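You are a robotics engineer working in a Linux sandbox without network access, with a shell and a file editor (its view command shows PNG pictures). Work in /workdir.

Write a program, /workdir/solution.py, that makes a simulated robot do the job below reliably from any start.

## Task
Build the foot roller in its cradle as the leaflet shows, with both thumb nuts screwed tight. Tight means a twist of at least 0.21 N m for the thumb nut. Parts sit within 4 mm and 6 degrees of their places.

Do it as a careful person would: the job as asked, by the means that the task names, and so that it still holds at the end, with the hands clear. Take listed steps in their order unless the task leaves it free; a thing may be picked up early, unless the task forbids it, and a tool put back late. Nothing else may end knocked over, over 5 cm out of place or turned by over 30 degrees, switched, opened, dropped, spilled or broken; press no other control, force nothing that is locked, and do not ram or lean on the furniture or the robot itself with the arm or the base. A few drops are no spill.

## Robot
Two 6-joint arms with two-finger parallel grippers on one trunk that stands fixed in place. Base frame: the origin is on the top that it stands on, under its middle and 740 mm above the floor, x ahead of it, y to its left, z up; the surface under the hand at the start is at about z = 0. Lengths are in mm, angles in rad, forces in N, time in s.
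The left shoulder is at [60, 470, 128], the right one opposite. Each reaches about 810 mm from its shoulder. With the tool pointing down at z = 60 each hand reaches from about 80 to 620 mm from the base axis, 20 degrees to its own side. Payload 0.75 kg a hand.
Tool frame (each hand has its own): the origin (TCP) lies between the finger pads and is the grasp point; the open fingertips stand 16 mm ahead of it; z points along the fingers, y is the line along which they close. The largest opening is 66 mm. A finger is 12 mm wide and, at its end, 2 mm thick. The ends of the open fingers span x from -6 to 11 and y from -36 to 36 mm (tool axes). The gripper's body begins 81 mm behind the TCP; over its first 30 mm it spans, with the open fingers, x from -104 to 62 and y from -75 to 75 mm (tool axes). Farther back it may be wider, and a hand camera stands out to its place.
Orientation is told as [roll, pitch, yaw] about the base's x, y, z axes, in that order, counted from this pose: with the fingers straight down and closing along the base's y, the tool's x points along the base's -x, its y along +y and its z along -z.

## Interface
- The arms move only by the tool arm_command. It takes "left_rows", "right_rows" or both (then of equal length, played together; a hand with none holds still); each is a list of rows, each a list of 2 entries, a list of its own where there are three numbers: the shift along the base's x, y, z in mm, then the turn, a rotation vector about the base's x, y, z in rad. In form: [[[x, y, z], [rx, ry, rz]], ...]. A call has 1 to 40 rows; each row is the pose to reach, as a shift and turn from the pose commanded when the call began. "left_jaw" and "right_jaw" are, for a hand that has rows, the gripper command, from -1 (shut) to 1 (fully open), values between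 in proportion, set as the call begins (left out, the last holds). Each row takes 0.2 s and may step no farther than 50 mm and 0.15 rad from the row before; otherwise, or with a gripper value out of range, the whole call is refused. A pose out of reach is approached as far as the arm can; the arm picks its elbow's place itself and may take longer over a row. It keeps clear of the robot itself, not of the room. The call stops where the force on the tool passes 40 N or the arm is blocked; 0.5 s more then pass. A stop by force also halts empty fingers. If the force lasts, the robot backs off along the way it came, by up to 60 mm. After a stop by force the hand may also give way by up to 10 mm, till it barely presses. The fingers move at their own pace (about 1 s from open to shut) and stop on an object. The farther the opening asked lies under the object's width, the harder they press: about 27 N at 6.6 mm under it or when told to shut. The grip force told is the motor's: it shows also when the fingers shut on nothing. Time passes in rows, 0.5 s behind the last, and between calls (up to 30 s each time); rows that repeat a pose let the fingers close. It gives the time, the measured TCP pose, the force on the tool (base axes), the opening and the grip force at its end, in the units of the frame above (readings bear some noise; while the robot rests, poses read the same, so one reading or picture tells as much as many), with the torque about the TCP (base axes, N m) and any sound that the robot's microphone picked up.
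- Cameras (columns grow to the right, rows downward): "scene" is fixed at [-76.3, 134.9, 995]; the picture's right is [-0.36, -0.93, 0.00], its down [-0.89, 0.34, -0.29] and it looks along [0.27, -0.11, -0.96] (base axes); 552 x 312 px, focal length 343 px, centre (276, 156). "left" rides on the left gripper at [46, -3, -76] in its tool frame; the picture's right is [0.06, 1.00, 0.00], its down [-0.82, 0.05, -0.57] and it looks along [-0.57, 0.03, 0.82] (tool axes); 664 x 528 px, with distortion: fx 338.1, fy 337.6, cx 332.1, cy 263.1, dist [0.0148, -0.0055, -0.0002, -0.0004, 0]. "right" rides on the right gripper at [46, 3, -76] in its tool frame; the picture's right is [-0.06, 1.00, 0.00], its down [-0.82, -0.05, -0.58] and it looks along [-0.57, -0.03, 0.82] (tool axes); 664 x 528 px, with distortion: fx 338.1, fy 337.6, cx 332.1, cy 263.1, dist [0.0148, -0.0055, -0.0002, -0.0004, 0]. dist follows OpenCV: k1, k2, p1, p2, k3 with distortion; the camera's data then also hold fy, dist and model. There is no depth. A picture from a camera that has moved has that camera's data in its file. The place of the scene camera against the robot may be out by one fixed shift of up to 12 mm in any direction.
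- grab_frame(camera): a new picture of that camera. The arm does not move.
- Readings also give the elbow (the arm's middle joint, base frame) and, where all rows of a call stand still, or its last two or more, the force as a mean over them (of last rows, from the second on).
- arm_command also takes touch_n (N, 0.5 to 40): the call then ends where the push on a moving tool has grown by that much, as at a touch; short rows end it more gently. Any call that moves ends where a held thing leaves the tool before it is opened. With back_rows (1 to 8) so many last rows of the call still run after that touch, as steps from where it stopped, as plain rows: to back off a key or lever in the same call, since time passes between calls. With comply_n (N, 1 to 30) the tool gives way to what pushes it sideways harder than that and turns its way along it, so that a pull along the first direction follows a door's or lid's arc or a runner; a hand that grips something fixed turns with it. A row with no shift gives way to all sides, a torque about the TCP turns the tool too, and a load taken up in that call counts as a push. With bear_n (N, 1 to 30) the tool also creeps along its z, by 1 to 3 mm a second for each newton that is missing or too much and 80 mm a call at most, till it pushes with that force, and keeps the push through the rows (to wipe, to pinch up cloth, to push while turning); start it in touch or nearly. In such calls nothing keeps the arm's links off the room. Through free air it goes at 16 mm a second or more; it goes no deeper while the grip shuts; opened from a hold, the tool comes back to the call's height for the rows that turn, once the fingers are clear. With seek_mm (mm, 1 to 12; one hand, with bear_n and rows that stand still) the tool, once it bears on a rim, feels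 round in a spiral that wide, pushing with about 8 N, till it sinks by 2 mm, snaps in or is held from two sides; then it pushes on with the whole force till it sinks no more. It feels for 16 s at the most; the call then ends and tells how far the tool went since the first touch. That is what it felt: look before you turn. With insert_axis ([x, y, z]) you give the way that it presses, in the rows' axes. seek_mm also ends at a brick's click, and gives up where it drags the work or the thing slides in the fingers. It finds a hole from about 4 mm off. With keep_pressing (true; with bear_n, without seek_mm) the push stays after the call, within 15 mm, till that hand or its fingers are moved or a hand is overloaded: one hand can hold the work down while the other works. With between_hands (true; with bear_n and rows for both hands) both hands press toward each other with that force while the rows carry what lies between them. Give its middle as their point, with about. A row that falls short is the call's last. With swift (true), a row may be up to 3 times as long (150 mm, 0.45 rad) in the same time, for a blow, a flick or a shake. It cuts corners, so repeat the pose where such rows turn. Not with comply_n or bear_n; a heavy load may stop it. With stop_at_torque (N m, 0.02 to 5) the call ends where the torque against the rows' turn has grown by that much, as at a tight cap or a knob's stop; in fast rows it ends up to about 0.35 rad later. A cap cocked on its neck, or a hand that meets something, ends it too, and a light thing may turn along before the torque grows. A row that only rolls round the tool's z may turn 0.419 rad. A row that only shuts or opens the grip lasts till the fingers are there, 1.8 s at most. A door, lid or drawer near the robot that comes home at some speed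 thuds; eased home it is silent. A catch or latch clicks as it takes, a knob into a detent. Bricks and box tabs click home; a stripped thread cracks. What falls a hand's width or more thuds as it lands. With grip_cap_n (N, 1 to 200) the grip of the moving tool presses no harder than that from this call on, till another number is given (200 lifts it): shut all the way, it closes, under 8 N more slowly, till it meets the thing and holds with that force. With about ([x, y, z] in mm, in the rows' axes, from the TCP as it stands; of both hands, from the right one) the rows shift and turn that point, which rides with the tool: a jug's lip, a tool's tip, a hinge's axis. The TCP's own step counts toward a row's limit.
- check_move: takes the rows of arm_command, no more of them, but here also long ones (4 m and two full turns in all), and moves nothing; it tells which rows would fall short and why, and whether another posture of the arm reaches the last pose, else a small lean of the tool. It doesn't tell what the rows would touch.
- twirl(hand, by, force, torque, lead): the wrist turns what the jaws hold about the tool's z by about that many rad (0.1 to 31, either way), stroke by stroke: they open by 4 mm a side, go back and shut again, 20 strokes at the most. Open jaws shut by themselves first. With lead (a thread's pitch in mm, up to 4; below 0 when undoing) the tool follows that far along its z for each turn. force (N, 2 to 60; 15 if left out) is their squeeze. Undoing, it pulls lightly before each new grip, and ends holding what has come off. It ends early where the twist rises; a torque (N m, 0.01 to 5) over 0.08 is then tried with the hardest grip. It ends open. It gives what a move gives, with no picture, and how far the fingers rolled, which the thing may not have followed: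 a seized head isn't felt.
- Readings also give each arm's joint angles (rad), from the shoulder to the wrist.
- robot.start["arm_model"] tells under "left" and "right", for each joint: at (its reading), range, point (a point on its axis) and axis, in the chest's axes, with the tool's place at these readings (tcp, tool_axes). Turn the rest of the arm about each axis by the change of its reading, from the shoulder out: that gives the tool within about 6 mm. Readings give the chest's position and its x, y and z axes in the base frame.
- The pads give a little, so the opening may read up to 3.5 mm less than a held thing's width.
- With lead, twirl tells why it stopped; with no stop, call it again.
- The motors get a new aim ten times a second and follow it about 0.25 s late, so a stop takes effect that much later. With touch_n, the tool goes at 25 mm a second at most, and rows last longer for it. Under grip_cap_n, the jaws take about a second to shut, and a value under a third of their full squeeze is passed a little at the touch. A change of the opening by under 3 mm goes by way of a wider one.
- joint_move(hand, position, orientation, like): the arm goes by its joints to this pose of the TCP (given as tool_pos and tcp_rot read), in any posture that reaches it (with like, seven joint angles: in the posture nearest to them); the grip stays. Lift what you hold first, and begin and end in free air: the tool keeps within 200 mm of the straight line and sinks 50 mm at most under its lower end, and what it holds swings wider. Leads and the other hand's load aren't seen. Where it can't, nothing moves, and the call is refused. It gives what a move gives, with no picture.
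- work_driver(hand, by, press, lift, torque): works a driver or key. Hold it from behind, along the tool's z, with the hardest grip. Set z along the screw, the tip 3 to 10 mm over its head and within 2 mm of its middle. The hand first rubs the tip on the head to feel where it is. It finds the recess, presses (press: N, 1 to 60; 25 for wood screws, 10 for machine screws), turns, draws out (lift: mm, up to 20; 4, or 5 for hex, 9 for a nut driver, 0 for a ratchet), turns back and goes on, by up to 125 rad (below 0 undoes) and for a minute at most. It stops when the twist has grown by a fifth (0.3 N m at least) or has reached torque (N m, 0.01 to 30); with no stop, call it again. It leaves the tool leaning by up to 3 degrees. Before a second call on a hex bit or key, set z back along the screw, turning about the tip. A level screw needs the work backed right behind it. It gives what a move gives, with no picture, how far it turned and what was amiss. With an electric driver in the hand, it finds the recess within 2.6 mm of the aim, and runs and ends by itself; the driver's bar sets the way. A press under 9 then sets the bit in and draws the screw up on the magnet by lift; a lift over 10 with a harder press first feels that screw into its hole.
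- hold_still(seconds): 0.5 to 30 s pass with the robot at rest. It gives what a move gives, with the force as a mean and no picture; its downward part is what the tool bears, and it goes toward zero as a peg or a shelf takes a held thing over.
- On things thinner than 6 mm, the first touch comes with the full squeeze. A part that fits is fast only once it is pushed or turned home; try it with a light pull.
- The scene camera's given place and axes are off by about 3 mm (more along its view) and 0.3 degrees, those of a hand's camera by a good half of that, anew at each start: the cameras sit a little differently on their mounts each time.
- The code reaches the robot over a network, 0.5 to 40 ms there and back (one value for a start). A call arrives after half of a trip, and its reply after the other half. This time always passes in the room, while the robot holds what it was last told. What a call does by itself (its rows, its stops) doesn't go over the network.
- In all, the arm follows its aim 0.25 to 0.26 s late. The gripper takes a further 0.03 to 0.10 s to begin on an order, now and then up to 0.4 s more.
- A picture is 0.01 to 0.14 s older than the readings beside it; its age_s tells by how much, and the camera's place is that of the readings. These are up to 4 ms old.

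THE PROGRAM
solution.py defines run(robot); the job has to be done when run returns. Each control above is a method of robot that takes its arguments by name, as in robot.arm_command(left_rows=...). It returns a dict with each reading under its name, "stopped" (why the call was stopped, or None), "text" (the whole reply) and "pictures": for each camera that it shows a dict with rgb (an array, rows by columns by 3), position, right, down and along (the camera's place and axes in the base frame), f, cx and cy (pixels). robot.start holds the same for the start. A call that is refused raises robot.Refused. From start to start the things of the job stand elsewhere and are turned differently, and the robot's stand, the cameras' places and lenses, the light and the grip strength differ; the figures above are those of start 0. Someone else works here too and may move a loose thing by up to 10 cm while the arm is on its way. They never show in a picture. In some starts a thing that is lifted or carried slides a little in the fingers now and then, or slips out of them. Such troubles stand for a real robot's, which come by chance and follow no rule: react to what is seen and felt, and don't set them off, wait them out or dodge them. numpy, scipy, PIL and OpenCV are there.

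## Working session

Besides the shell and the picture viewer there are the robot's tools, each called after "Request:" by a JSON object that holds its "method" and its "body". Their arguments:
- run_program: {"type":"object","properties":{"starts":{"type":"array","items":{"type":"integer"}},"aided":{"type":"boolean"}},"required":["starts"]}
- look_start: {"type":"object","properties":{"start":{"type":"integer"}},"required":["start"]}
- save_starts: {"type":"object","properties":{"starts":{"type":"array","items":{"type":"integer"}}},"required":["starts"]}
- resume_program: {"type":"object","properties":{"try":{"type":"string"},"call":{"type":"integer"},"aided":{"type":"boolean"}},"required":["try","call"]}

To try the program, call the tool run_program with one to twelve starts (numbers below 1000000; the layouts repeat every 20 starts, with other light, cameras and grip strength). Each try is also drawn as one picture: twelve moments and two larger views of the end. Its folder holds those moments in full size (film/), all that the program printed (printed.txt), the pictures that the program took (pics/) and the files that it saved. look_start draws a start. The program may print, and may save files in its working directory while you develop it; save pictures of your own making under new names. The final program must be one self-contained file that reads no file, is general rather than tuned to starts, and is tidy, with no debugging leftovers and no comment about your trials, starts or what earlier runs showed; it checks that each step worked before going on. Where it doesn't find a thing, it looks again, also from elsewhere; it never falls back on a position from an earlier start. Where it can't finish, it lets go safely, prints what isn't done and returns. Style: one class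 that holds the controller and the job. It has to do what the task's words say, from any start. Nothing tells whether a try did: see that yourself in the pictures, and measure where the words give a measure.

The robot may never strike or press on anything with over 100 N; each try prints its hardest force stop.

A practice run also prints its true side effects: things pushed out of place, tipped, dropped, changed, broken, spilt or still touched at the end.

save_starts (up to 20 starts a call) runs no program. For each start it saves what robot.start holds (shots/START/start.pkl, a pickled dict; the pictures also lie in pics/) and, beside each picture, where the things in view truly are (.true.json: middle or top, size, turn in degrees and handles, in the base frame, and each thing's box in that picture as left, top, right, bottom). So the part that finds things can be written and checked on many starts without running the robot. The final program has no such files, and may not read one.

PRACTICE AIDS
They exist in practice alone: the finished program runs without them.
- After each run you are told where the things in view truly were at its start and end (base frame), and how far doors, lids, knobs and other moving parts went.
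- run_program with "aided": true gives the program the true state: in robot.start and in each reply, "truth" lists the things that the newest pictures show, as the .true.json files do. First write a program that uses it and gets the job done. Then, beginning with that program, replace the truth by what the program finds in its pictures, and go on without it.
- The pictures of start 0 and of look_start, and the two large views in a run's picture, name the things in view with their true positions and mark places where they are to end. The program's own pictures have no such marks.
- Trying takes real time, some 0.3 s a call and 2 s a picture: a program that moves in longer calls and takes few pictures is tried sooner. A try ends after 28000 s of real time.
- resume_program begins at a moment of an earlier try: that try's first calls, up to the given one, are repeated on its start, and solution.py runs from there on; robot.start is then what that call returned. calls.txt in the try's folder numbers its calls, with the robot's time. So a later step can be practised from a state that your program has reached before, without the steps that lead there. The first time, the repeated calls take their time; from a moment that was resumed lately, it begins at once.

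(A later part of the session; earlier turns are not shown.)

Request:
{"method": "run_program", "body": {"starts": [21,2,3,4,5,6,8,9,11,13,17,19], "aided": true}}

```text
start 21: the program crashed; ended at 78 s after 46 calls; force stops 0; side effects: none; picture: runs/015_start21/film.png
truly, at the start (base frame, mm): upper cheek middle [125.0, -188.0, 7.0], turned -47.0 degrees; axle middle [386.0, 313.0, 69.0], turned -97.0 degrees; axle middle [380.0, 268.0, 69.0], turned -97.0 degrees; axle middle [374.0, 224.0, 69.0], turned -97.0 degrees; ribbed roller middle [147.0, 68.0, 25.0], turned -152.0 degrees; ribbed roller middle [163.0, 336.0, 25.0], turned 127.0 degrees; ribbed roller middle [228.0, 212.0, 25.0], turned 42.0 degrees; ribbed roller middle [352.0, 386.0, 25.0], turned 67.0 degrees; fluted bead middle [337.0, -362.0, 16.0], turned -61.0 degrees; fluted bead middle [530.0, -227.0, 16.0], turned 86.0 degrees; fluted bead middle [267.0, -382.0, 16.0], turned 121.0 degrees; thumb nut middle [411.0, -82.0, 11.0], turned -140.0 degrees; thumb nut middle [395.0, -150.0, 11.0], turned -105.0 degrees; roller frame middle [280.0, 30.0, 81.0], turned -90.0 degrees; axle holder middle [380.0, 268.0, 18.0], turned -97.0 degrees; roller leaflet middle [556.0, 28.0, 133.0], turned -90.0 degrees
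truly, at the end (base frame, mm): upper cheek middle [125.0, -188.0, 7.0], turned -47.0 degrees; axle middle [386.0, 313.0, 69.0], turned -97.0 degrees; axle middle [380.0, 268.0, 69.0], turned -97.0 degrees; axle middle [374.0, 224.0, 69.0], turned -97.0 degrees; ribbed roller middle [147.0, 68.0, 25.0], turned -152.0 degrees; ribbed roller middle [163.0, 336.0, 25.0], turned 127.0 degrees; ribbed roller middle [228.0, 212.0, 25.0], turned 42.0 degrees; ribbed roller middle [352.0, 386.0, 25.0], turned 67.0 degrees; fluted bead middle [337.0, -362.0, 16.0], turned -61.0 degrees; fluted bead middle [530.0, -227.0, 16.0], turned 86.0 degrees; fluted bead middle [267.0, -382.0, 16.0], turned 121.0 degrees; thumb nut middle [411.0, -82.0, 11.0], turned -140.0 degrees; thumb nut middle [395.0, -150.0, 11.0], turned -105.0 degrees; axle holder middle [380.0, 268.0, 18.0], turned -97.0 degrees; roller frame middle [280.0, 30.0, 81.0], turned -90.0 degrees
Traceback (most recent call last):
  File "/workdir/dev/drop.py", line 27, in run
    b.persist(b.take_stock);devlog.CHECKPOINT('stock')
                            ~~~~~~~~~~~~~~~~~^^^^^^^^^
  File "/workdir/dev/devlog.py", line 37, in CHECKPOINT
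    pickle.dump(d,open('state_%d.pkl'%b.robot.n,'wb'));LOG('CHECKPOINT',tag)
    ~~~~~~~~~~~^^^^^^^^^^^^^^^^^^^^^^^^^^^^^^^^^^^^^^^
AttributeError: Can't get local object 'run.<locals>.<lambda>'

start 2: the program crashed; ended at 79 s after 46 calls; force stops 0; side effects: none; picture: runs/015_start2/film.png
truly, at the start (base frame, mm): upper cheek middle [445.0, -357.0, 7.0], turned 74.0 degrees; axle middle [449.0, 269.0, 69.0], turned -88.0 degrees; axle middle [451.0, 224.0, 69.0], turned -88.0 degrees; axle middle [453.0, 179.0, 69.0], turned -88.0 degrees; ribbed roller middle [458.0, 372.0, 25.0], turned 63.0 degrees; ribbed roller middle [184.0, 202.0, 25.0], turned 115.0 degrees; ribbed roller middle [603.0, 248.0, 25.0], turned -69.0 degrees; ribbed roller middle [320.0, 218.0, 25.0], turned 156.0 degrees; fluted bead middle [154.0, -208.0, 16.0], turned -160.0 degrees; fluted bead middle [204.0, -44.0, 16.0], turned -160.0 degrees; fluted bead middle [459.0, -111.0, 16.0], turned -150.0 degrees; thumb nut middle [310.0, -334.0, 11.0], turned -123.0 degrees; thumb nut middle [436.0, -8.0, 11.0], turned 126.0 degrees; roller frame middle [330.0, -20.0, 81.0], turned -90.0 degrees; axle holder middle [451.0, 224.0, 18.0], turned -88.0 degrees; roller leaflet middle [615.0, -62.0, 133.0], turned -92.0 degrees
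truly, at the end (base frame, mm): upper cheek middle [445.0, -357.0, 7.0], turned 74.0 degrees; axle middle [451.0, 224.0, 69.0], turned -88.0 degrees; axle middle [453.0, 179.0, 69.0], turned -88.0 degrees; ribbed roller middle [458.0, 372.0, 25.0], turned 63.0 degrees; ribbed roller middle [184.0, 202.0, 25.0], turned 115.0 degrees; ribbed roller middle [320.0, 218.0, 25.0], turned 156.0 degrees; fluted bead middle [154.0, -208.0, 16.0], turned -160.0 degrees; fluted bead middle [204.0, -44.0, 16.0], turned -160.0 degrees; fluted bead middle [459.0, -111.0, 16.0], turned -150.0 degrees; thumb nut middle [310.0, -334.0, 11.0], turned -123.0 degrees; thumb nut middle [436.0, -8.0, 11.0], turned 126.0 degrees; axle holder middle [451.0, 224.0, 18.0], turned -88.0 degrees; roller frame middle [330.0, -20.0, 81.0], turned -90.0 degrees
Traceback (most recent call last):
  File "/workdir/dev/drop.py", line 27, in run
    b.persist(b.take_stock);devlog.CHECKPOINT('stock')
                            ~~~~~~~~~~~~~~~~~^^^^^^^^^
  File "/workdir/dev/devlog.py", line 37, in CHECKPOINT
    pickle.dump(d,open('state_%d.pkl'%b.robot.n,'wb'));LOG('CHECKPOINT',tag)
    ~~~~~~~~~~~^^^^^^^^^^^^^^^^^^^^^^^^^^^^^^^^^^^^^^^
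AttributeError: Can't get local object 'run.<locals>.<lambda>'

start 3: the program crashed; ended at 81 s after 46 calls; force stops 0; side effects: none; picture: runs/015_start3/film.png
truly, at the start (base frame, mm): upper cheek middle [314.0, -298.0, 7.0], turned -87.0 degrees; axle middle [257.0, 224.0, 69.0], turned -108.0 degrees; axle middle [243.0, 181.0, 69.0], turned -108.0 degrees; axle middle [229.0, 138.0, 69.0], turned -108.0 degrees; ribbed roller middle [266.0, 23.0, 25.0], turned 90.0 degrees; ribbed roller middle [98.0, 106.0, 25.0], turned -99.0 degrees; ribbed roller middle [26.0, 249.0, 25.0], turned 84.0 degrees; ribbed roller middle [147.0, 234.0, 25.0], turned 55.0 degrees; fluted bead middle [287.0, -94.0, 16.0], turned 160.0 degrees; fluted bead middle [227.0, -372.0, 16.0], turned 150.0 degrees; fluted bead middle [234.0, -269.0, 16.0], turned 98.0 degrees; thumb nut middle [167.0, -303.0, 11.0], turned -23.0 degrees; thumb nut middle [226.0, -491.0, 11.0], turned -75.0 degrees; axle holder middle [243.0, 181.0, 18.0], turned -108.0 degrees; large dark block middle [197.0, 754.0, 10.0], turned -100.0 degrees; roller leaflet middle [463.0, -69.0, 133.0], turned -89.0 degrees
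truly, at the end (base frame, mm): upper cheek middle [314.0, -298.0, 7.0], turned -87.0 degrees; axle middle [257.0, 224.0, 69.0], turned -108.0 degrees; axle middle [243.0, 181.0, 69.0], turned -108.0 degrees; axle middle [229.0, 138.0, 69.0], turned -108.0 degrees; ribbed roller middle [266.0, 23.0, 25.0], turned 90.0 degrees; ribbed roller middle [98.0, 106.0, 25.0], turned -99.0 degrees; ribbed roller middle [26.0, 249.0, 25.0], turned 84.0 degrees; ribbed roller middle [147.0, 234.0, 25.0], turned 55.0 degrees; fluted bead middle [287.0, -94.0, 16.0], turned 160.0 degrees; fluted bead middle [227.0, -372.0, 16.0], turned 150.0 degrees; fluted bead middle [234.0, -269.0, 16.0], turned 98.0 degrees; thumb nut middle [167.0, -303.0, 11.0], turned -23.0 degrees; thumb nut middle [226.0, -491.0, 11.0], turned -75.0 degrees; axle holder middle [243.0, 181.0, 18.0], turned -108.0 degrees; roller leaflet middle [463.0, -69.0, 133.0], turned -89.0 degrees; roller frame middle [180.0, -70.0, 81.0], turned -90.0 degrees
Traceback (most recent call last):
  File "/workdir/dev/drop.py", line 27, in run
    b.persist(b.take_stock);devlog.CHECKPOINT('stock')
                            ~~~~~~~~~~~~~~~~~^^^^^^^^^
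  File "/workdir/dev/devlog.py", line 37, in CHECKPOINT
    pickle.dump(d,open('state_%d.pkl'%b.robot.n,'wb'));LOG('CHECKPOINT',tag)
    ~~~~~~~~~~~^^^^^^^^^^^^^^^^^^^^^^^^^^^^^^^^^^^^^^^
AttributeError: Can't get local object 'run.<locals>.<lambda>'

start 4: the program crashed; ended at 79 s after 46 calls; force stops 0; side effects: none; picture: runs/015_start4/film.png
truly, at the start (base frame, mm): upper cheek middle [381.0, -119.0, 7.0], turned -78.0 degrees; axle middle [386.0, 376.0, 69.0], turned -122.0 degrees; axle middle [362.0, 338.0, 69.0], turned -122.0 degrees; axle middle [338.0, 300.0, 69.0], turned -122.0 degrees; ribbed roller middle [235.0, 419.0, 25.0], turned -30.0 degrees; ribbed roller middle [90.0, 265.0, 25.0], turned 173.0 degrees; ribbed roller middle [191.0, 187.0, 25.0], turned -171.0 degrees; ribbed roller middle [513.0, 395.0, 25.0], turned -74.0 degrees; fluted bead middle [201.0, 6.0, 16.0], turned -19.0 degrees; fluted bead middle [289.0, -208.0, 16.0], turned -118.0 degrees; fluted bead middle [254.0, -139.0, 16.0], turned 162.0 degrees; thumb nut middle [120.0, 130.0, 11.0], turned 9.0 degrees; thumb nut middle [286.0, -359.0, 11.0], turned -106.0 degrees; roller frame middle [280.0, 30.0, 81.0], turned -90.0 degrees; roller leaflet middle [541.0, -50.0, 133.0], turned -90.0 degrees; axle holder middle [362.0, 338.0, 18.0], turned -122.0 degrees
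truly, at the end (base frame, mm): upper cheek middle [381.0, -119.0, 7.0], turned -78.0 degrees; axle middle [386.0, 376.0, 69.0], turned -122.0 degrees; axle middle [362.0, 338.0, 69.0], turned -122.0 degrees; ribbed roller middle [235.0, 419.0, 25.0], turned -30.0 degrees; ribbed roller middle [191.0, 187.0, 25.0], turned -171.0 degrees; ribbed roller middle [513.0, 395.0, 25.0], turned -74.0 degrees; fluted bead middle [201.0, 6.0, 16.0], turned -19.0 degrees; fluted bead middle [289.0, -208.0, 16.0], turned -118.0 degrees; fluted bead middle [254.0, -139.0, 16.0], turned 162.0 degrees; thumb nut middle [120.0, 130.0, 11.0], turned 9.0 degrees; thumb nut middle [286.0, -359.0, 11.0], turned -106.0 degrees; axle holder middle [362.0, 338.0, 18.0], turned -122.0 degrees; roller frame middle [280.0, 30.0, 81.0], turned -90.0 degrees
Traceback (most recent call last):
  File "/workdir/dev/drop.py", line 27, in run
    b.persist(b.take_stock);devlog.CHECKPOINT('stock')
                            ~~~~~~~~~~~~~~~~~^^^^^^^^^
  File "/workdir/dev/devlog.py", line 37, in CHECKPOINT
    pickle.dump(d,open('state_%d.pkl'%b.robot.n,'wb'));LOG('CHECKPOINT',tag)
    ~~~~~~~~~~~^^^^^^^^^^^^^^^^^^^^^^^^^^^^^^^^^^^^^^^
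AttributeError: Can't get local object 'run.<locals>.<lambda>'

start 5: the program crashed; ended at 79 s after 46 calls; force stops 0; side effects: none; picture: runs/015_start5/film.png
truly, at the start (base frame, mm): upper cheek middle [416.0, -297.0, 7.0], turned -167.0 degrees; axle middle [410.0, 311.0, 69.0], turned -96.0 degrees; axle middle [405.0, 266.0, 69.0], turned -96.0 degrees; axle middle [401.0, 221.0, 69.0], turned -96.0 degrees; ribbed roller middle [370.0, 109.0, 25.0], turned -180.0 degrees; ribbed roller middle [157.0, 220.0, 25.0], turned 115.0 degrees; ribbed roller middle [328.0, 218.0, 25.0], turned -72.0 degrees; ribbed roller middle [290.0, 397.0, 25.0], turned -150.0 degrees; fluted bead middle [359.0, -137.0, 16.0], turned -62.0 degrees; fluted bead middle [407.0, 22.0, 16.0], turned -23.0 degrees; fluted bead middle [21.0, -179.0, 16.0], turned -34.0 degrees; thumb nut middle [172.0, -278.0, 11.0], turned -46.0 degrees; thumb nut middle [221.0, -216.0, 11.0], turned 0.0 degrees; roller frame middle [280.0, 30.0, 81.0], turned -90.0 degrees; axle holder middle [406.0, 266.0, 18.0], turned -96.0 degrees; roller leaflet middle [565.0, 59.0, 133.0], turned -87.0 degrees
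truly, at the end (base frame, mm): upper cheek middle [416.0, -297.0, 7.0], turned -167.0 degrees; axle middle [410.0, 311.0, 69.0], turned -96.0 degrees; axle middle [405.0, 266.0, 69.0], turned -96.0 degrees; axle middle [401.0, 221.0, 69.0], turned -96.0 degrees; ribbed roller middle [370.0, 109.0, 25.0], turned -180.0 degrees; ribbed roller middle [157.0, 220.0, 25.0], turned 115.0 degrees; ribbed roller middle [328.0, 218.0, 25.0], turned -72.0 degrees; ribbed roller middle [290.0, 397.0, 25.0], turned -150.0 degrees; fluted bead middle [359.0, -137.0, 16.0], turned -62.0 degrees; fluted bead middle [407.0, 22.0, 16.0], turned -23.0 degrees; fluted bead middle [21.0, -179.0, 16.0], turned -34.0 degrees; thumb nut middle [172.0, -278.0, 11.0], turned -46.0 degrees; thumb nut middle [221.0, -216.0, 11.0], turned 0.0 degrees; axle holder middle [406.0, 266.0, 18.0], turned -96.0 degrees; roller frame middle [280.0, 30.0, 81.0], turned -90.0 degrees
Traceback (most recent call last):
  File "/workdir/dev/drop.py", line 27, in run
    b.persist(b.take_stock);devlog.CHECKPOINT('stock')
                            ~~~~~~~~~~~~~~~~~^^^^^^^^^
  File "/workdir/dev/devlog.py", line 37, in CHECKPOINT
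    pickle.dump(d,open('state_%d.pkl'%b.robot.n,'wb'));LOG('CHECKPOINT',tag)
    ~~~~~~~~~~~^^^^^^^^^^^^^^^^^^^^^^^^^^^^^^^^^^^^^^^
AttributeError: Can't get local object 'run.<locals>.<lambda>'

start 6: the program crashed; ended at 78 s after 46 calls; force stops 0; side effects: none; picture: runs/015_start6/film.png
truly, at the start (base frame, mm): upper cheek middle [437.0, -430.0, 7.0], turned 31.0 degrees; axle middle [404.0, 297.0, 69.0], turned -80.0 degrees; axle middle [412.0, 253.0, 69.0], turned -80.0 degrees; axle middle [421.0, 208.0, 69.0], turned -80.0 degrees; ribbed roller middle [174.0, 101.0, 25.0], turned 146.0 degrees; ribbed roller middle [409.0, 128.0, 25.0], turned -162.0 degrees; ribbed roller middle [526.0, 343.0, 25.0], turned -106.0 degrees; ribbed roller middle [249.0, 281.0, 25.0], turned 26.0 degrees; fluted bead middle [443.0, -6.0, 16.0], turned -25.0 degrees; fluted bead middle [207.0, -401.0, 16.0], turned 133.0 degrees; fluted bead middle [433.0, -224.0, 16.0], turned 35.0 degrees; thumb nut middle [58.0, -110.0, 11.0], turned -136.0 degrees; thumb nut middle [314.0, -283.0, 11.0], turned -10.0 degrees; roller frame middle [330.0, -20.0, 81.0], turned -90.0 degrees; axle holder middle [412.0, 253.0, 18.0], turned -80.0 degrees; roller leaflet middle [603.0, -117.0, 133.0], turned -96.0 degrees
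truly, at the end (base frame, mm): upper cheek middle [437.0, -430.0, 7.0], turned 31.0 degrees; axle middle [404.0, 297.0, 69.0], turned -80.0 degrees; axle middle [412.0, 253.0, 69.0], turned -80.0 degrees; axle middle [421.0, 208.0, 69.0], turned -80.0 degrees; ribbed roller middle [174.0, 101.0, 25.0], turned 146.0 degrees; ribbed roller middle [409.0, 128.0, 25.0], turned -162.0 degrees; ribbed roller middle [526.0, 343.0, 25.0], turned -106.0 degrees; ribbed roller middle [249.0, 281.0, 25.0], turned 26.0 degrees; fluted bead middle [443.0, -6.0, 16.0], turned -25.0 degrees; fluted bead middle [207.0, -401.0, 16.0], turned 133.0 degrees; fluted bead middle [433.0, -224.0, 16.0], turned 35.0 degrees; thumb nut middle [58.0, -110.0, 11.0], turned -136.0 degrees; thumb nut middle [314.0, -283.0, 11.0], turned -10.0 degrees; axle holder middle [412.0, 253.0, 18.0], turned -80.0 degrees; roller leaflet middle [603.0, -117.0, 133.0], turned -96.0 degrees; roller frame middle [330.0, -20.0, 81.0], turned -90.0 degrees
Traceback (most recent call last):
  File "/workdir/dev/drop.py", line 27, in run
    b.persist(b.take_stock);devlog.CHECKPOINT('stock')
                            ~~~~~~~~~~~~~~~~~^^^^^^^^^
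  File "/workdir/dev/devlog.py", line 37, in CHECKPOINT
    pickle.dump(d,open('state_%d.pkl'%b.robot.n,'wb'));LOG('CHECKPOINT',tag)
    ~~~~~~~~~~~^^^^^^^^^^^^^^^^^^^^^^^^^^^^^^^^^^^^^^^
AttributeError: Can't get local object 'run.<locals>.<lambda>'

start 8: the program crashed; ended at 79 s after 46 calls; force stops 0; side effects: none; picture: runs/015_start8/film.png
truly, at the start (base frame, mm): upper cheek middle [382.0, -230.0, 7.0], turned 90.0 degrees; axle middle [387.0, 352.0, 69.0], turned -94.0 degrees; axle middle [384.0, 307.0, 69.0], turned -94.0 degrees; axle middle [381.0, 262.0, 69.0], turned -94.0 degrees; ribbed roller middle [375.0, 116.0, 25.0], turned 174.0 degrees; ribbed roller middle [256.0, 220.0, 25.0], turned -54.0 degrees; ribbed roller middle [263.0, 396.0, 25.0], turned 166.0 degrees; ribbed roller middle [102.0, 91.0, 25.0], turned -87.0 degrees; fluted bead middle [389.0, -26.0, 16.0], turned -9.0 degrees; fluted bead middle [217.0, -192.0, 16.0], turned 65.0 degrees; fluted bead middle [272.0, -324.0, 16.0], turned -108.0 degrees; thumb nut middle [499.0, -306.0, 11.0], turned -106.0 degrees; roller frame middle [280.0, 30.0, 81.0], turned -90.0 degrees; axle holder middle [384.0, 307.0, 18.0], turned -94.0 degrees; roller leaflet middle [567.0, 52.0, 133.0], turned -87.0 degrees
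truly, at the end (base frame, mm): upper cheek middle [382.0, -230.0, 7.0], turned 90.0 degrees; axle middle [387.0, 352.0, 69.0], turned -94.0 degrees; ribbed roller middle [375.0, 116.0, 25.0], turned 174.0 degrees; ribbed roller middle [256.0, 220.0, 25.0], turned -54.0 degrees; ribbed roller middle [263.0, 396.0, 25.0], turned 166.0 degrees; ribbed roller middle [102.0, 91.0, 25.0], turned -87.0 degrees; fluted bead middle [389.0, -26.0, 16.0], turned -9.0 degrees; fluted bead middle [217.0, -192.0, 16.0], turned 65.0 degrees; fluted bead middle [272.0, -324.0, 16.0], turned -108.0 degrees; thumb nut middle [499.0, -306.0, 11.0], turned -106.0 degrees; thumb nut middle [155.0, -295.0, 11.0], turned 177.0 degrees; axle holder middle [384.0, 307.0, 18.0], turned -94.0 degrees; roller frame middle [280.0, 30.0, 81.0], turned -90.0 degrees
Traceback (most recent call last):
  File "/workdir/dev/drop.py", line 27, in run
    b.persist(b.take_stock);devlog.CHECKPOINT('stock')
                            ~~~~~~~~~~~~~~~~~^^^^^^^^^
  File "/workdir/dev/devlog.py", line 37, in CHECKPOINT
    pickle.dump(d,open('state_%d.pkl'%b.robot.n,'wb'));LOG('CHECKPOINT',tag)
    ~~~~~~~~~~~^^^^^^^^^^^^^^^^^^^^^^^^^^^^^^^^^^^^^^^
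AttributeError: Can't get local object 'run.<locals>.<lambda>'

start 9: the program crashed; ended at 79 s after 46 calls; force stops 0; side effects: none; picture: runs/015_start9/film.png
truly, at the start (base frame, mm): upper cheek middle [393.0, -276.0, 7.0], turned -89.0 degrees; axle middle [378.0, 306.0, 69.0], turned -100.0 degrees; axle middle [370.0, 262.0, 69.0], turned -100.0 degrees; axle middle [362.0, 218.0, 69.0], turned -100.0 degrees; ribbed roller middle [142.0, 109.0, 25.0], turned 179.0 degrees; ribbed roller middle [257.0, 213.0, 25.0], turned -30.0 degrees; ribbed roller middle [391.0, 121.0, 25.0], turned 141.0 degrees; ribbed roller middle [195.0, 309.0, 25.0], turned -121.0 degrees; fluted bead middle [136.0, 25.0, 16.0], turned 81.0 degrees; fluted bead middle [213.0, -246.0, 16.0], turned -83.0 degrees; fluted bead middle [389.0, -61.0, 16.0], turned -113.0 degrees; thumb nut middle [14.0, -231.0, 11.0], turned -39.0 degrees; thumb nut middle [200.0, -188.0, 11.0], turned -68.0 degrees; roller frame middle [280.0, 30.0, 81.0], turned -90.0 degrees; axle holder middle [370.0, 262.0, 18.0], turned -100.0 degrees; roller leaflet middle [569.0, 30.0, 133.0], turned -90.0 degrees
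truly, at the end (base frame, mm): upper cheek middle [393.0, -276.0, 7.0], turned -89.0 degrees; axle middle [370.0, 262.0, 69.0], turned -100.0 degrees; axle middle [362.0, 218.0, 69.0], turned -100.0 degrees; ribbed roller middle [142.0, 109.0, 25.0], turned 179.0 degrees; ribbed roller middle [257.0, 213.0, 25.0], turned -30.0 degrees; ribbed roller middle [391.0, 121.0, 25.0], turned 141.0 degrees; ribbed roller middle [195.0, 309.0, 25.0], turned -121.0 degrees; fluted bead middle [136.0, 25.0, 16.0], turned 81.0 degrees; fluted bead middle [213.0, -246.0, 16.0], turned -83.0 degrees; fluted bead middle [389.0, -61.0, 16.0], turned -113.0 degrees; thumb nut middle [14.0, -231.0, 11.0], turned -39.0 degrees; thumb nut middle [200.0, -188.0, 11.0], turned -68.0 degrees; axle holder middle [370.0, 262.0, 18.0], turned -100.0 degrees; roller frame middle [280.0, 30.0, 81.0], turned -90.0 degrees
Traceback (most recent call last):
  File "/workdir/dev/drop.py", line 27, in run
    b.persist(b.take_stock);devlog.CHECKPOINT('stock')
                            ~~~~~~~~~~~~~~~~~^^^^^^^^^
  File "/workdir/dev/devlog.py", line 37, in CHECKPOINT
    pickle.dump(d,open('state_%d.pkl'%b.robot.n,'wb'));LOG('CHECKPOINT',tag)
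    ~~~~~~~~~~~^^^^^^^^^^^^^^^^^^^^^^^^^^^^^^^^^^^^^^^
AttributeError: Can't get local object 'run.<locals>.<lambda>'

start 11: the program crashed; ended at 78 s after 46 calls; force stops 0; side effects: none; picture: runs/015_start11/film.png
truly, at the start (base frame, mm): upper cheek middle [390.0, -285.0, 7.0], turned -65.0 degrees; axle middle [415.0, 323.0, 69.0], turned -97.0 degrees; axle middle [410.0, 279.0, 69.0], turned -97.0 degrees; axle middle [405.0, 234.0, 69.0], turned -97.0 degrees; ribbed roller middle [207.0, 447.0, 25.0], turned 59.0 degrees; ribbed roller middle [353.0, -59.0, 25.0], turned 2.0 degrees; ribbed roller middle [423.0, 104.0, 25.0], turned 114.0 degrees; ribbed roller middle [356.0, 147.0, 25.0], turned -110.0 degrees; fluted bead middle [403.0, 42.0, 16.0], turned 5.0 degrees; fluted bead middle [76.0, -202.0, 16.0], turned -33.0 degrees; fluted bead middle [245.0, -304.0, 16.0], turned -65.0 degrees; thumb nut middle [206.0, 139.0, 11.0], turned 170.0 degrees; thumb nut middle [269.0, -198.0, 11.0], turned 53.0 degrees; roller frame middle [280.0, 30.0, 81.0], turned -90.0 degrees; roller leaflet middle [572.0, 42.0, 133.0], turned -89.0 degrees; axle holder middle [410.0, 279.0, 18.0], turned -97.0 degrees
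truly, at the end (base frame, mm): upper cheek middle [390.0, -285.0, 7.0], turned -65.0 degrees; axle middle [415.0, 323.0, 69.0], turned -97.0 degrees; axle middle [410.0, 279.0, 69.0], turned -97.0 degrees; axle middle [405.0, 234.0, 69.0], turned -97.0 degrees; ribbed roller middle [207.0, 447.0, 25.0], turned 59.0 degrees; ribbed roller middle [353.0, -59.0, 25.0], turned 2.0 degrees; ribbed roller middle [423.0, 104.0, 25.0], turned 114.0 degrees; ribbed roller middle [356.0, 147.0, 25.0], turned -110.0 degrees; fluted bead middle [403.0, 42.0, 16.0], turned 5.0 degrees; fluted bead middle [76.0, -202.0, 16.0], turned -33.0 degrees; fluted bead middle [245.0, -304.0, 16.0], turned -65.0 degrees; thumb nut middle [206.0, 139.0, 11.0], turned 170.0 degrees; thumb nut middle [269.0, -198.0, 11.0], turned 53.0 degrees; axle holder middle [410.0, 279.0, 18.0], turned -97.0 degrees; roller frame middle [280.0, 30.0, 81.0], turned -90.0 degrees
Traceback (most recent call last):
  File "/workdir/dev/drop.py", line 27, in run
    b.persist(b.take_stock);devlog.CHECKPOINT('stock')
                            ~~~~~~~~~~~~~~~~~^^^^^^^^^
  File "/workdir/dev/devlog.py", line 37, in CHECKPOINT
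    pickle.dump(d,open('state_%d.pkl'%b.robot.n,'wb'));LOG('CHECKPOINT',tag)
    ~~~~~~~~~~~^^^^^^^^^^^^^^^^^^^^^^^^^^^^^^^^^^^^^^^
AttributeError: Can't get local object 'run.<locals>.<lambda>'

start 13: the program crashed; ended at 80 s after 46 calls; force stops 0; side effects: none; picture: runs/015_start13/film.png
truly, at the start (base frame, mm): upper cheek middle [554.0, -265.0, 7.0], turned 175.0 degrees; axle middle [380.0, 360.0, 69.0], turned -91.0 degrees; axle middle [378.0, 315.0, 69.0], turned -91.0 degrees; axle middle [377.0, 270.0, 69.0], turned -91.0 degrees; ribbed roller middle [353.0, 83.0, 25.0], turned 78.0 degrees; ribbed roller middle [395.0, 146.0, 25.0], turned -95.0 degrees; ribbed roller middle [90.0, 196.0, 25.0], turned 32.0 degrees; ribbed roller middle [258.0, 256.0, 25.0], turned -100.0 degrees; fluted bead middle [196.0, -321.0, 16.0], turned 82.0 degrees; fluted bead middle [354.0, -177.0, 16.0], turned 164.0 degrees; fluted bead middle [387.0, -317.0, 16.0], turned 48.0 degrees; thumb nut middle [154.0, -106.0, 11.0], turned 11.0 degrees; thumb nut middle [202.0, -23.0, 11.0], turned 173.0 degrees; roller frame middle [280.0, 30.0, 81.0], turned -90.0 degrees; roller leaflet middle [573.0, 59.0, 133.0], turned -90.0 degrees; axle holder middle [378.0, 315.0, 18.0], turned -91.0 degrees
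truly, at the end (base frame, mm): upper cheek middle [554.0, -265.0, 7.0], turned 175.0 degrees; axle middle [378.0, 315.0, 69.0], turned -91.0 degrees; axle middle [377.0, 270.0, 69.0], turned -91.0 degrees; ribbed roller middle [353.0, 83.0, 25.0], turned 78.0 degrees; ribbed roller middle [395.0, 146.0, 25.0], turned -95.0 degrees; ribbed roller middle [90.0, 196.0, 25.0], turned 32.0 degrees; ribbed roller middle [258.0, 256.0, 25.0], turned -100.0 degrees; fluted bead middle [196.0, -321.0, 16.0], turned 82.0 degrees; fluted bead middle [354.0, -177.0, 16.0], turned 164.0 degrees; fluted bead middle [387.0, -317.0, 16.0], turned 48.0 degrees; thumb nut middle [154.0, -106.0, 11.0], turned 11.0 degrees; thumb nut middle [202.0, -23.0, 11.0], turned 173.0 degrees; axle holder middle [378.0, 315.0, 18.0], turned -91.0 degrees; roller frame middle [280.0, 30.0, 81.0], turned -90.0 degrees
Traceback (most recent call last):
  File "/workdir/dev/drop.py", line 27, in run
    b.persist(b.take_stock);devlog.CHECKPOINT('stock')
                            ~~~~~~~~~~~~~~~~~^^^^^^^^^
  File "/workdir/dev/devlog.py", line 37, in CHECKPOINT
    pickle.dump(d,open('state_%d.pkl'%b.robot.n,'wb'));LOG('CHECKPOINT',tag)
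    ~~~~~~~~~~~^^^^^^^^^^^^^^^^^^^^^^^^^^^^^^^^^^^^^^^
AttributeError: Can't get local object 'run.<locals>.<lambda>'

start 17: the program crashed; ended at 82 s after 46 calls; force stops 0; side effects: none; picture: runs/015_start17/film.png
truly, at the start (base frame, mm): upper cheek middle [277.0, -409.0, 7.0], turned 53.0 degrees; axle middle [289.0, 264.0, 69.0], turned -93.0 degrees; axle middle [287.0, 219.0, 69.0], turned -93.0 degrees; axle middle [285.0, 174.0, 69.0], turned -93.0 degrees; ribbed roller middle [87.0, 292.0, 25.0], turned 118.0 degrees; ribbed roller middle [4.0, 227.0, 25.0], turned -98.0 degrees; ribbed roller middle [243.0, -160.0, 25.0], turned -82.0 degrees; ribbed roller middle [313.0, -76.0, 25.0], turned 15.0 degrees; fluted bead middle [84.0, 86.0, 16.0], turned 45.0 degrees; fluted bead middle [301.0, -244.0, 16.0], turned -10.0 degrees; fluted bead middle [135.0, -308.0, 16.0], turned -103.0 degrees; thumb nut middle [-54.0, -247.0, 11.0], turned 157.0 degrees; thumb nut middle [90.0, -168.0, 11.0], turned 131.0 degrees; axle holder middle [287.0, 219.0, 18.0], turned -93.0 degrees
truly, at the end (base frame, mm): upper cheek middle [277.0, -409.0, 7.0], turned 53.0 degrees; axle middle [289.0, 264.0, 69.0], turned -93.0 degrees; axle middle [287.0, 219.0, 69.0], turned -93.0 degrees; axle middle [285.0, 174.0, 69.0], turned -93.0 degrees; ribbed roller middle [87.0, 292.0, 25.0], turned 118.0 degrees; ribbed roller middle [4.0, 227.0, 25.0], turned -98.0 degrees; ribbed roller middle [243.0, -160.0, 25.0], turned -82.0 degrees; ribbed roller middle [313.0, -76.0, 25.0], turned 15.0 degrees; fluted bead middle [84.0, 86.0, 16.0], turned 45.0 degrees; fluted bead middle [301.0, -244.0, 16.0], turned -10.0 degrees; fluted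 bead middle [135.0, -308.0, 16.0], turned -103.0 degrees; thumb nut middle [-54.0, -247.0, 11.0], turned 157.0 degrees; thumb nut middle [90.0, -168.0, 11.0], turned 131.0 degrees; axle holder middle [287.0, 219.0, 18.0], turned -93.0 degrees; roller leaflet middle [476.0, 27.0, 133.0], turned -90.0 degrees
Traceback (most recent call last):
  File "/workdir/dev/drop.py", line 27, in run
    b.persist(b.take_stock);devlog.CHECKPOINT('stock')
                            ~~~~~~~~~~~~~~~~~^^^^^^^^^
  File "/workdir/dev/devlog.py", line 37, in CHECKPOINT
    pickle.dump(d,open('state_%d.pkl'%b.robot.n,'wb'));LOG('CHECKPOINT',tag)
    ~~~~~~~~~~~^^^^^^^^^^^^^^^^^^^^^^^^^^^^^^^^^^^^^^^
AttributeError: Can't get local object 'run.<locals>.<lambda>'

start 19: the program crashed; ended at 78 s after 46 calls; force stops 0; side effects: none; picture: runs/015_start19/film.png
truly, at the start (base frame, mm): upper cheek middle [396.0, -175.0, 7.0], turned -84.0 degrees; axle middle [424.0, 301.0, 69.0], turned -89.0 degrees; axle middle [424.0, 256.0, 69.0], turned -89.0 degrees; axle middle [425.0, 211.0, 69.0], turned -89.0 degrees; ribbed roller middle [153.0, 14.0, 25.0], turned 163.0 degrees; ribbed roller middle [265.0, 355.0, 25.0], turned 34.0 degrees; ribbed roller middle [221.0, 236.0, 25.0], turned 179.0 degrees; ribbed roller middle [417.0, 117.0, 25.0], turned 89.0 degrees; fluted bead middle [184.0, 118.0, 16.0], turned -162.0 degrees; fluted bead middle [220.0, -176.0, 16.0], turned 95.0 degrees; fluted bead middle [153.0, -215.0, 16.0], turned -57.0 degrees; thumb nut middle [276.0, -227.0, 11.0], turned 38.0 degrees; thumb nut middle [493.0, -331.0, 11.0], turned 28.0 degrees; roller frame middle [280.0, 30.0, 81.0], turned -90.0 degrees; axle holder middle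 [424.0, 256.0, 18.0], turned -89.0 degrees; roller leaflet middle [569.0, -5.0, 133.0], turned -91.0 degrees
truly, at the end (base frame, mm): upper cheek middle [396.0, -175.0, 7.0], turned -84.0 degrees; axle middle [424.0, 301.0, 69.0], turned -89.0 degrees; axle middle [424.0, 256.0, 69.0], turned -89.0 degrees; axle middle [425.0, 211.0, 69.0], turned -89.0 degrees; ribbed roller middle [153.0, 14.0, 25.0], turned 163.0 degrees; ribbed roller middle [265.0, 355.0, 25.0], turned 34.0 degrees; ribbed roller middle [417.0, 117.0, 25.0], turned 89.0 degrees; fluted bead middle [220.0, -176.0, 16.0], turned 95.0 degrees; fluted bead middle [153.0, -215.0, 16.0], turned -57.0 degrees; thumb nut middle [276.0, -227.0, 11.0], turned 38.0 degrees; thumb nut middle [493.0, -331.0, 11.0], turned 28.0 degrees; axle holder middle [424.0, 256.0, 18.0], turned -89.0 degrees; roller frame middle [280.0, 30.0, 81.0], turned -90.0 degrees
Traceback (most recent call last):
  File "/workdir/dev/drop.py", line 27, in run
    b.persist(b.take_stock);devlog.CHECKPOINT('stock')
                            ~~~~~~~~~~~~~~~~~^^^^^^^^^
  File "/workdir/dev/devlog.py", line 37, in CHECKPOINT
    pickle.dump(d,open('state_%d.pkl'%b.robot.n,'wb'));LOG('CHECKPOINT',tag)
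    ~~~~~~~~~~~^^^^^^^^^^^^^^^^^^^^^^^^^^^^^^^^^^^^^^^
AttributeError: Can't get local object 'run.<locals>.<lambda>'
```

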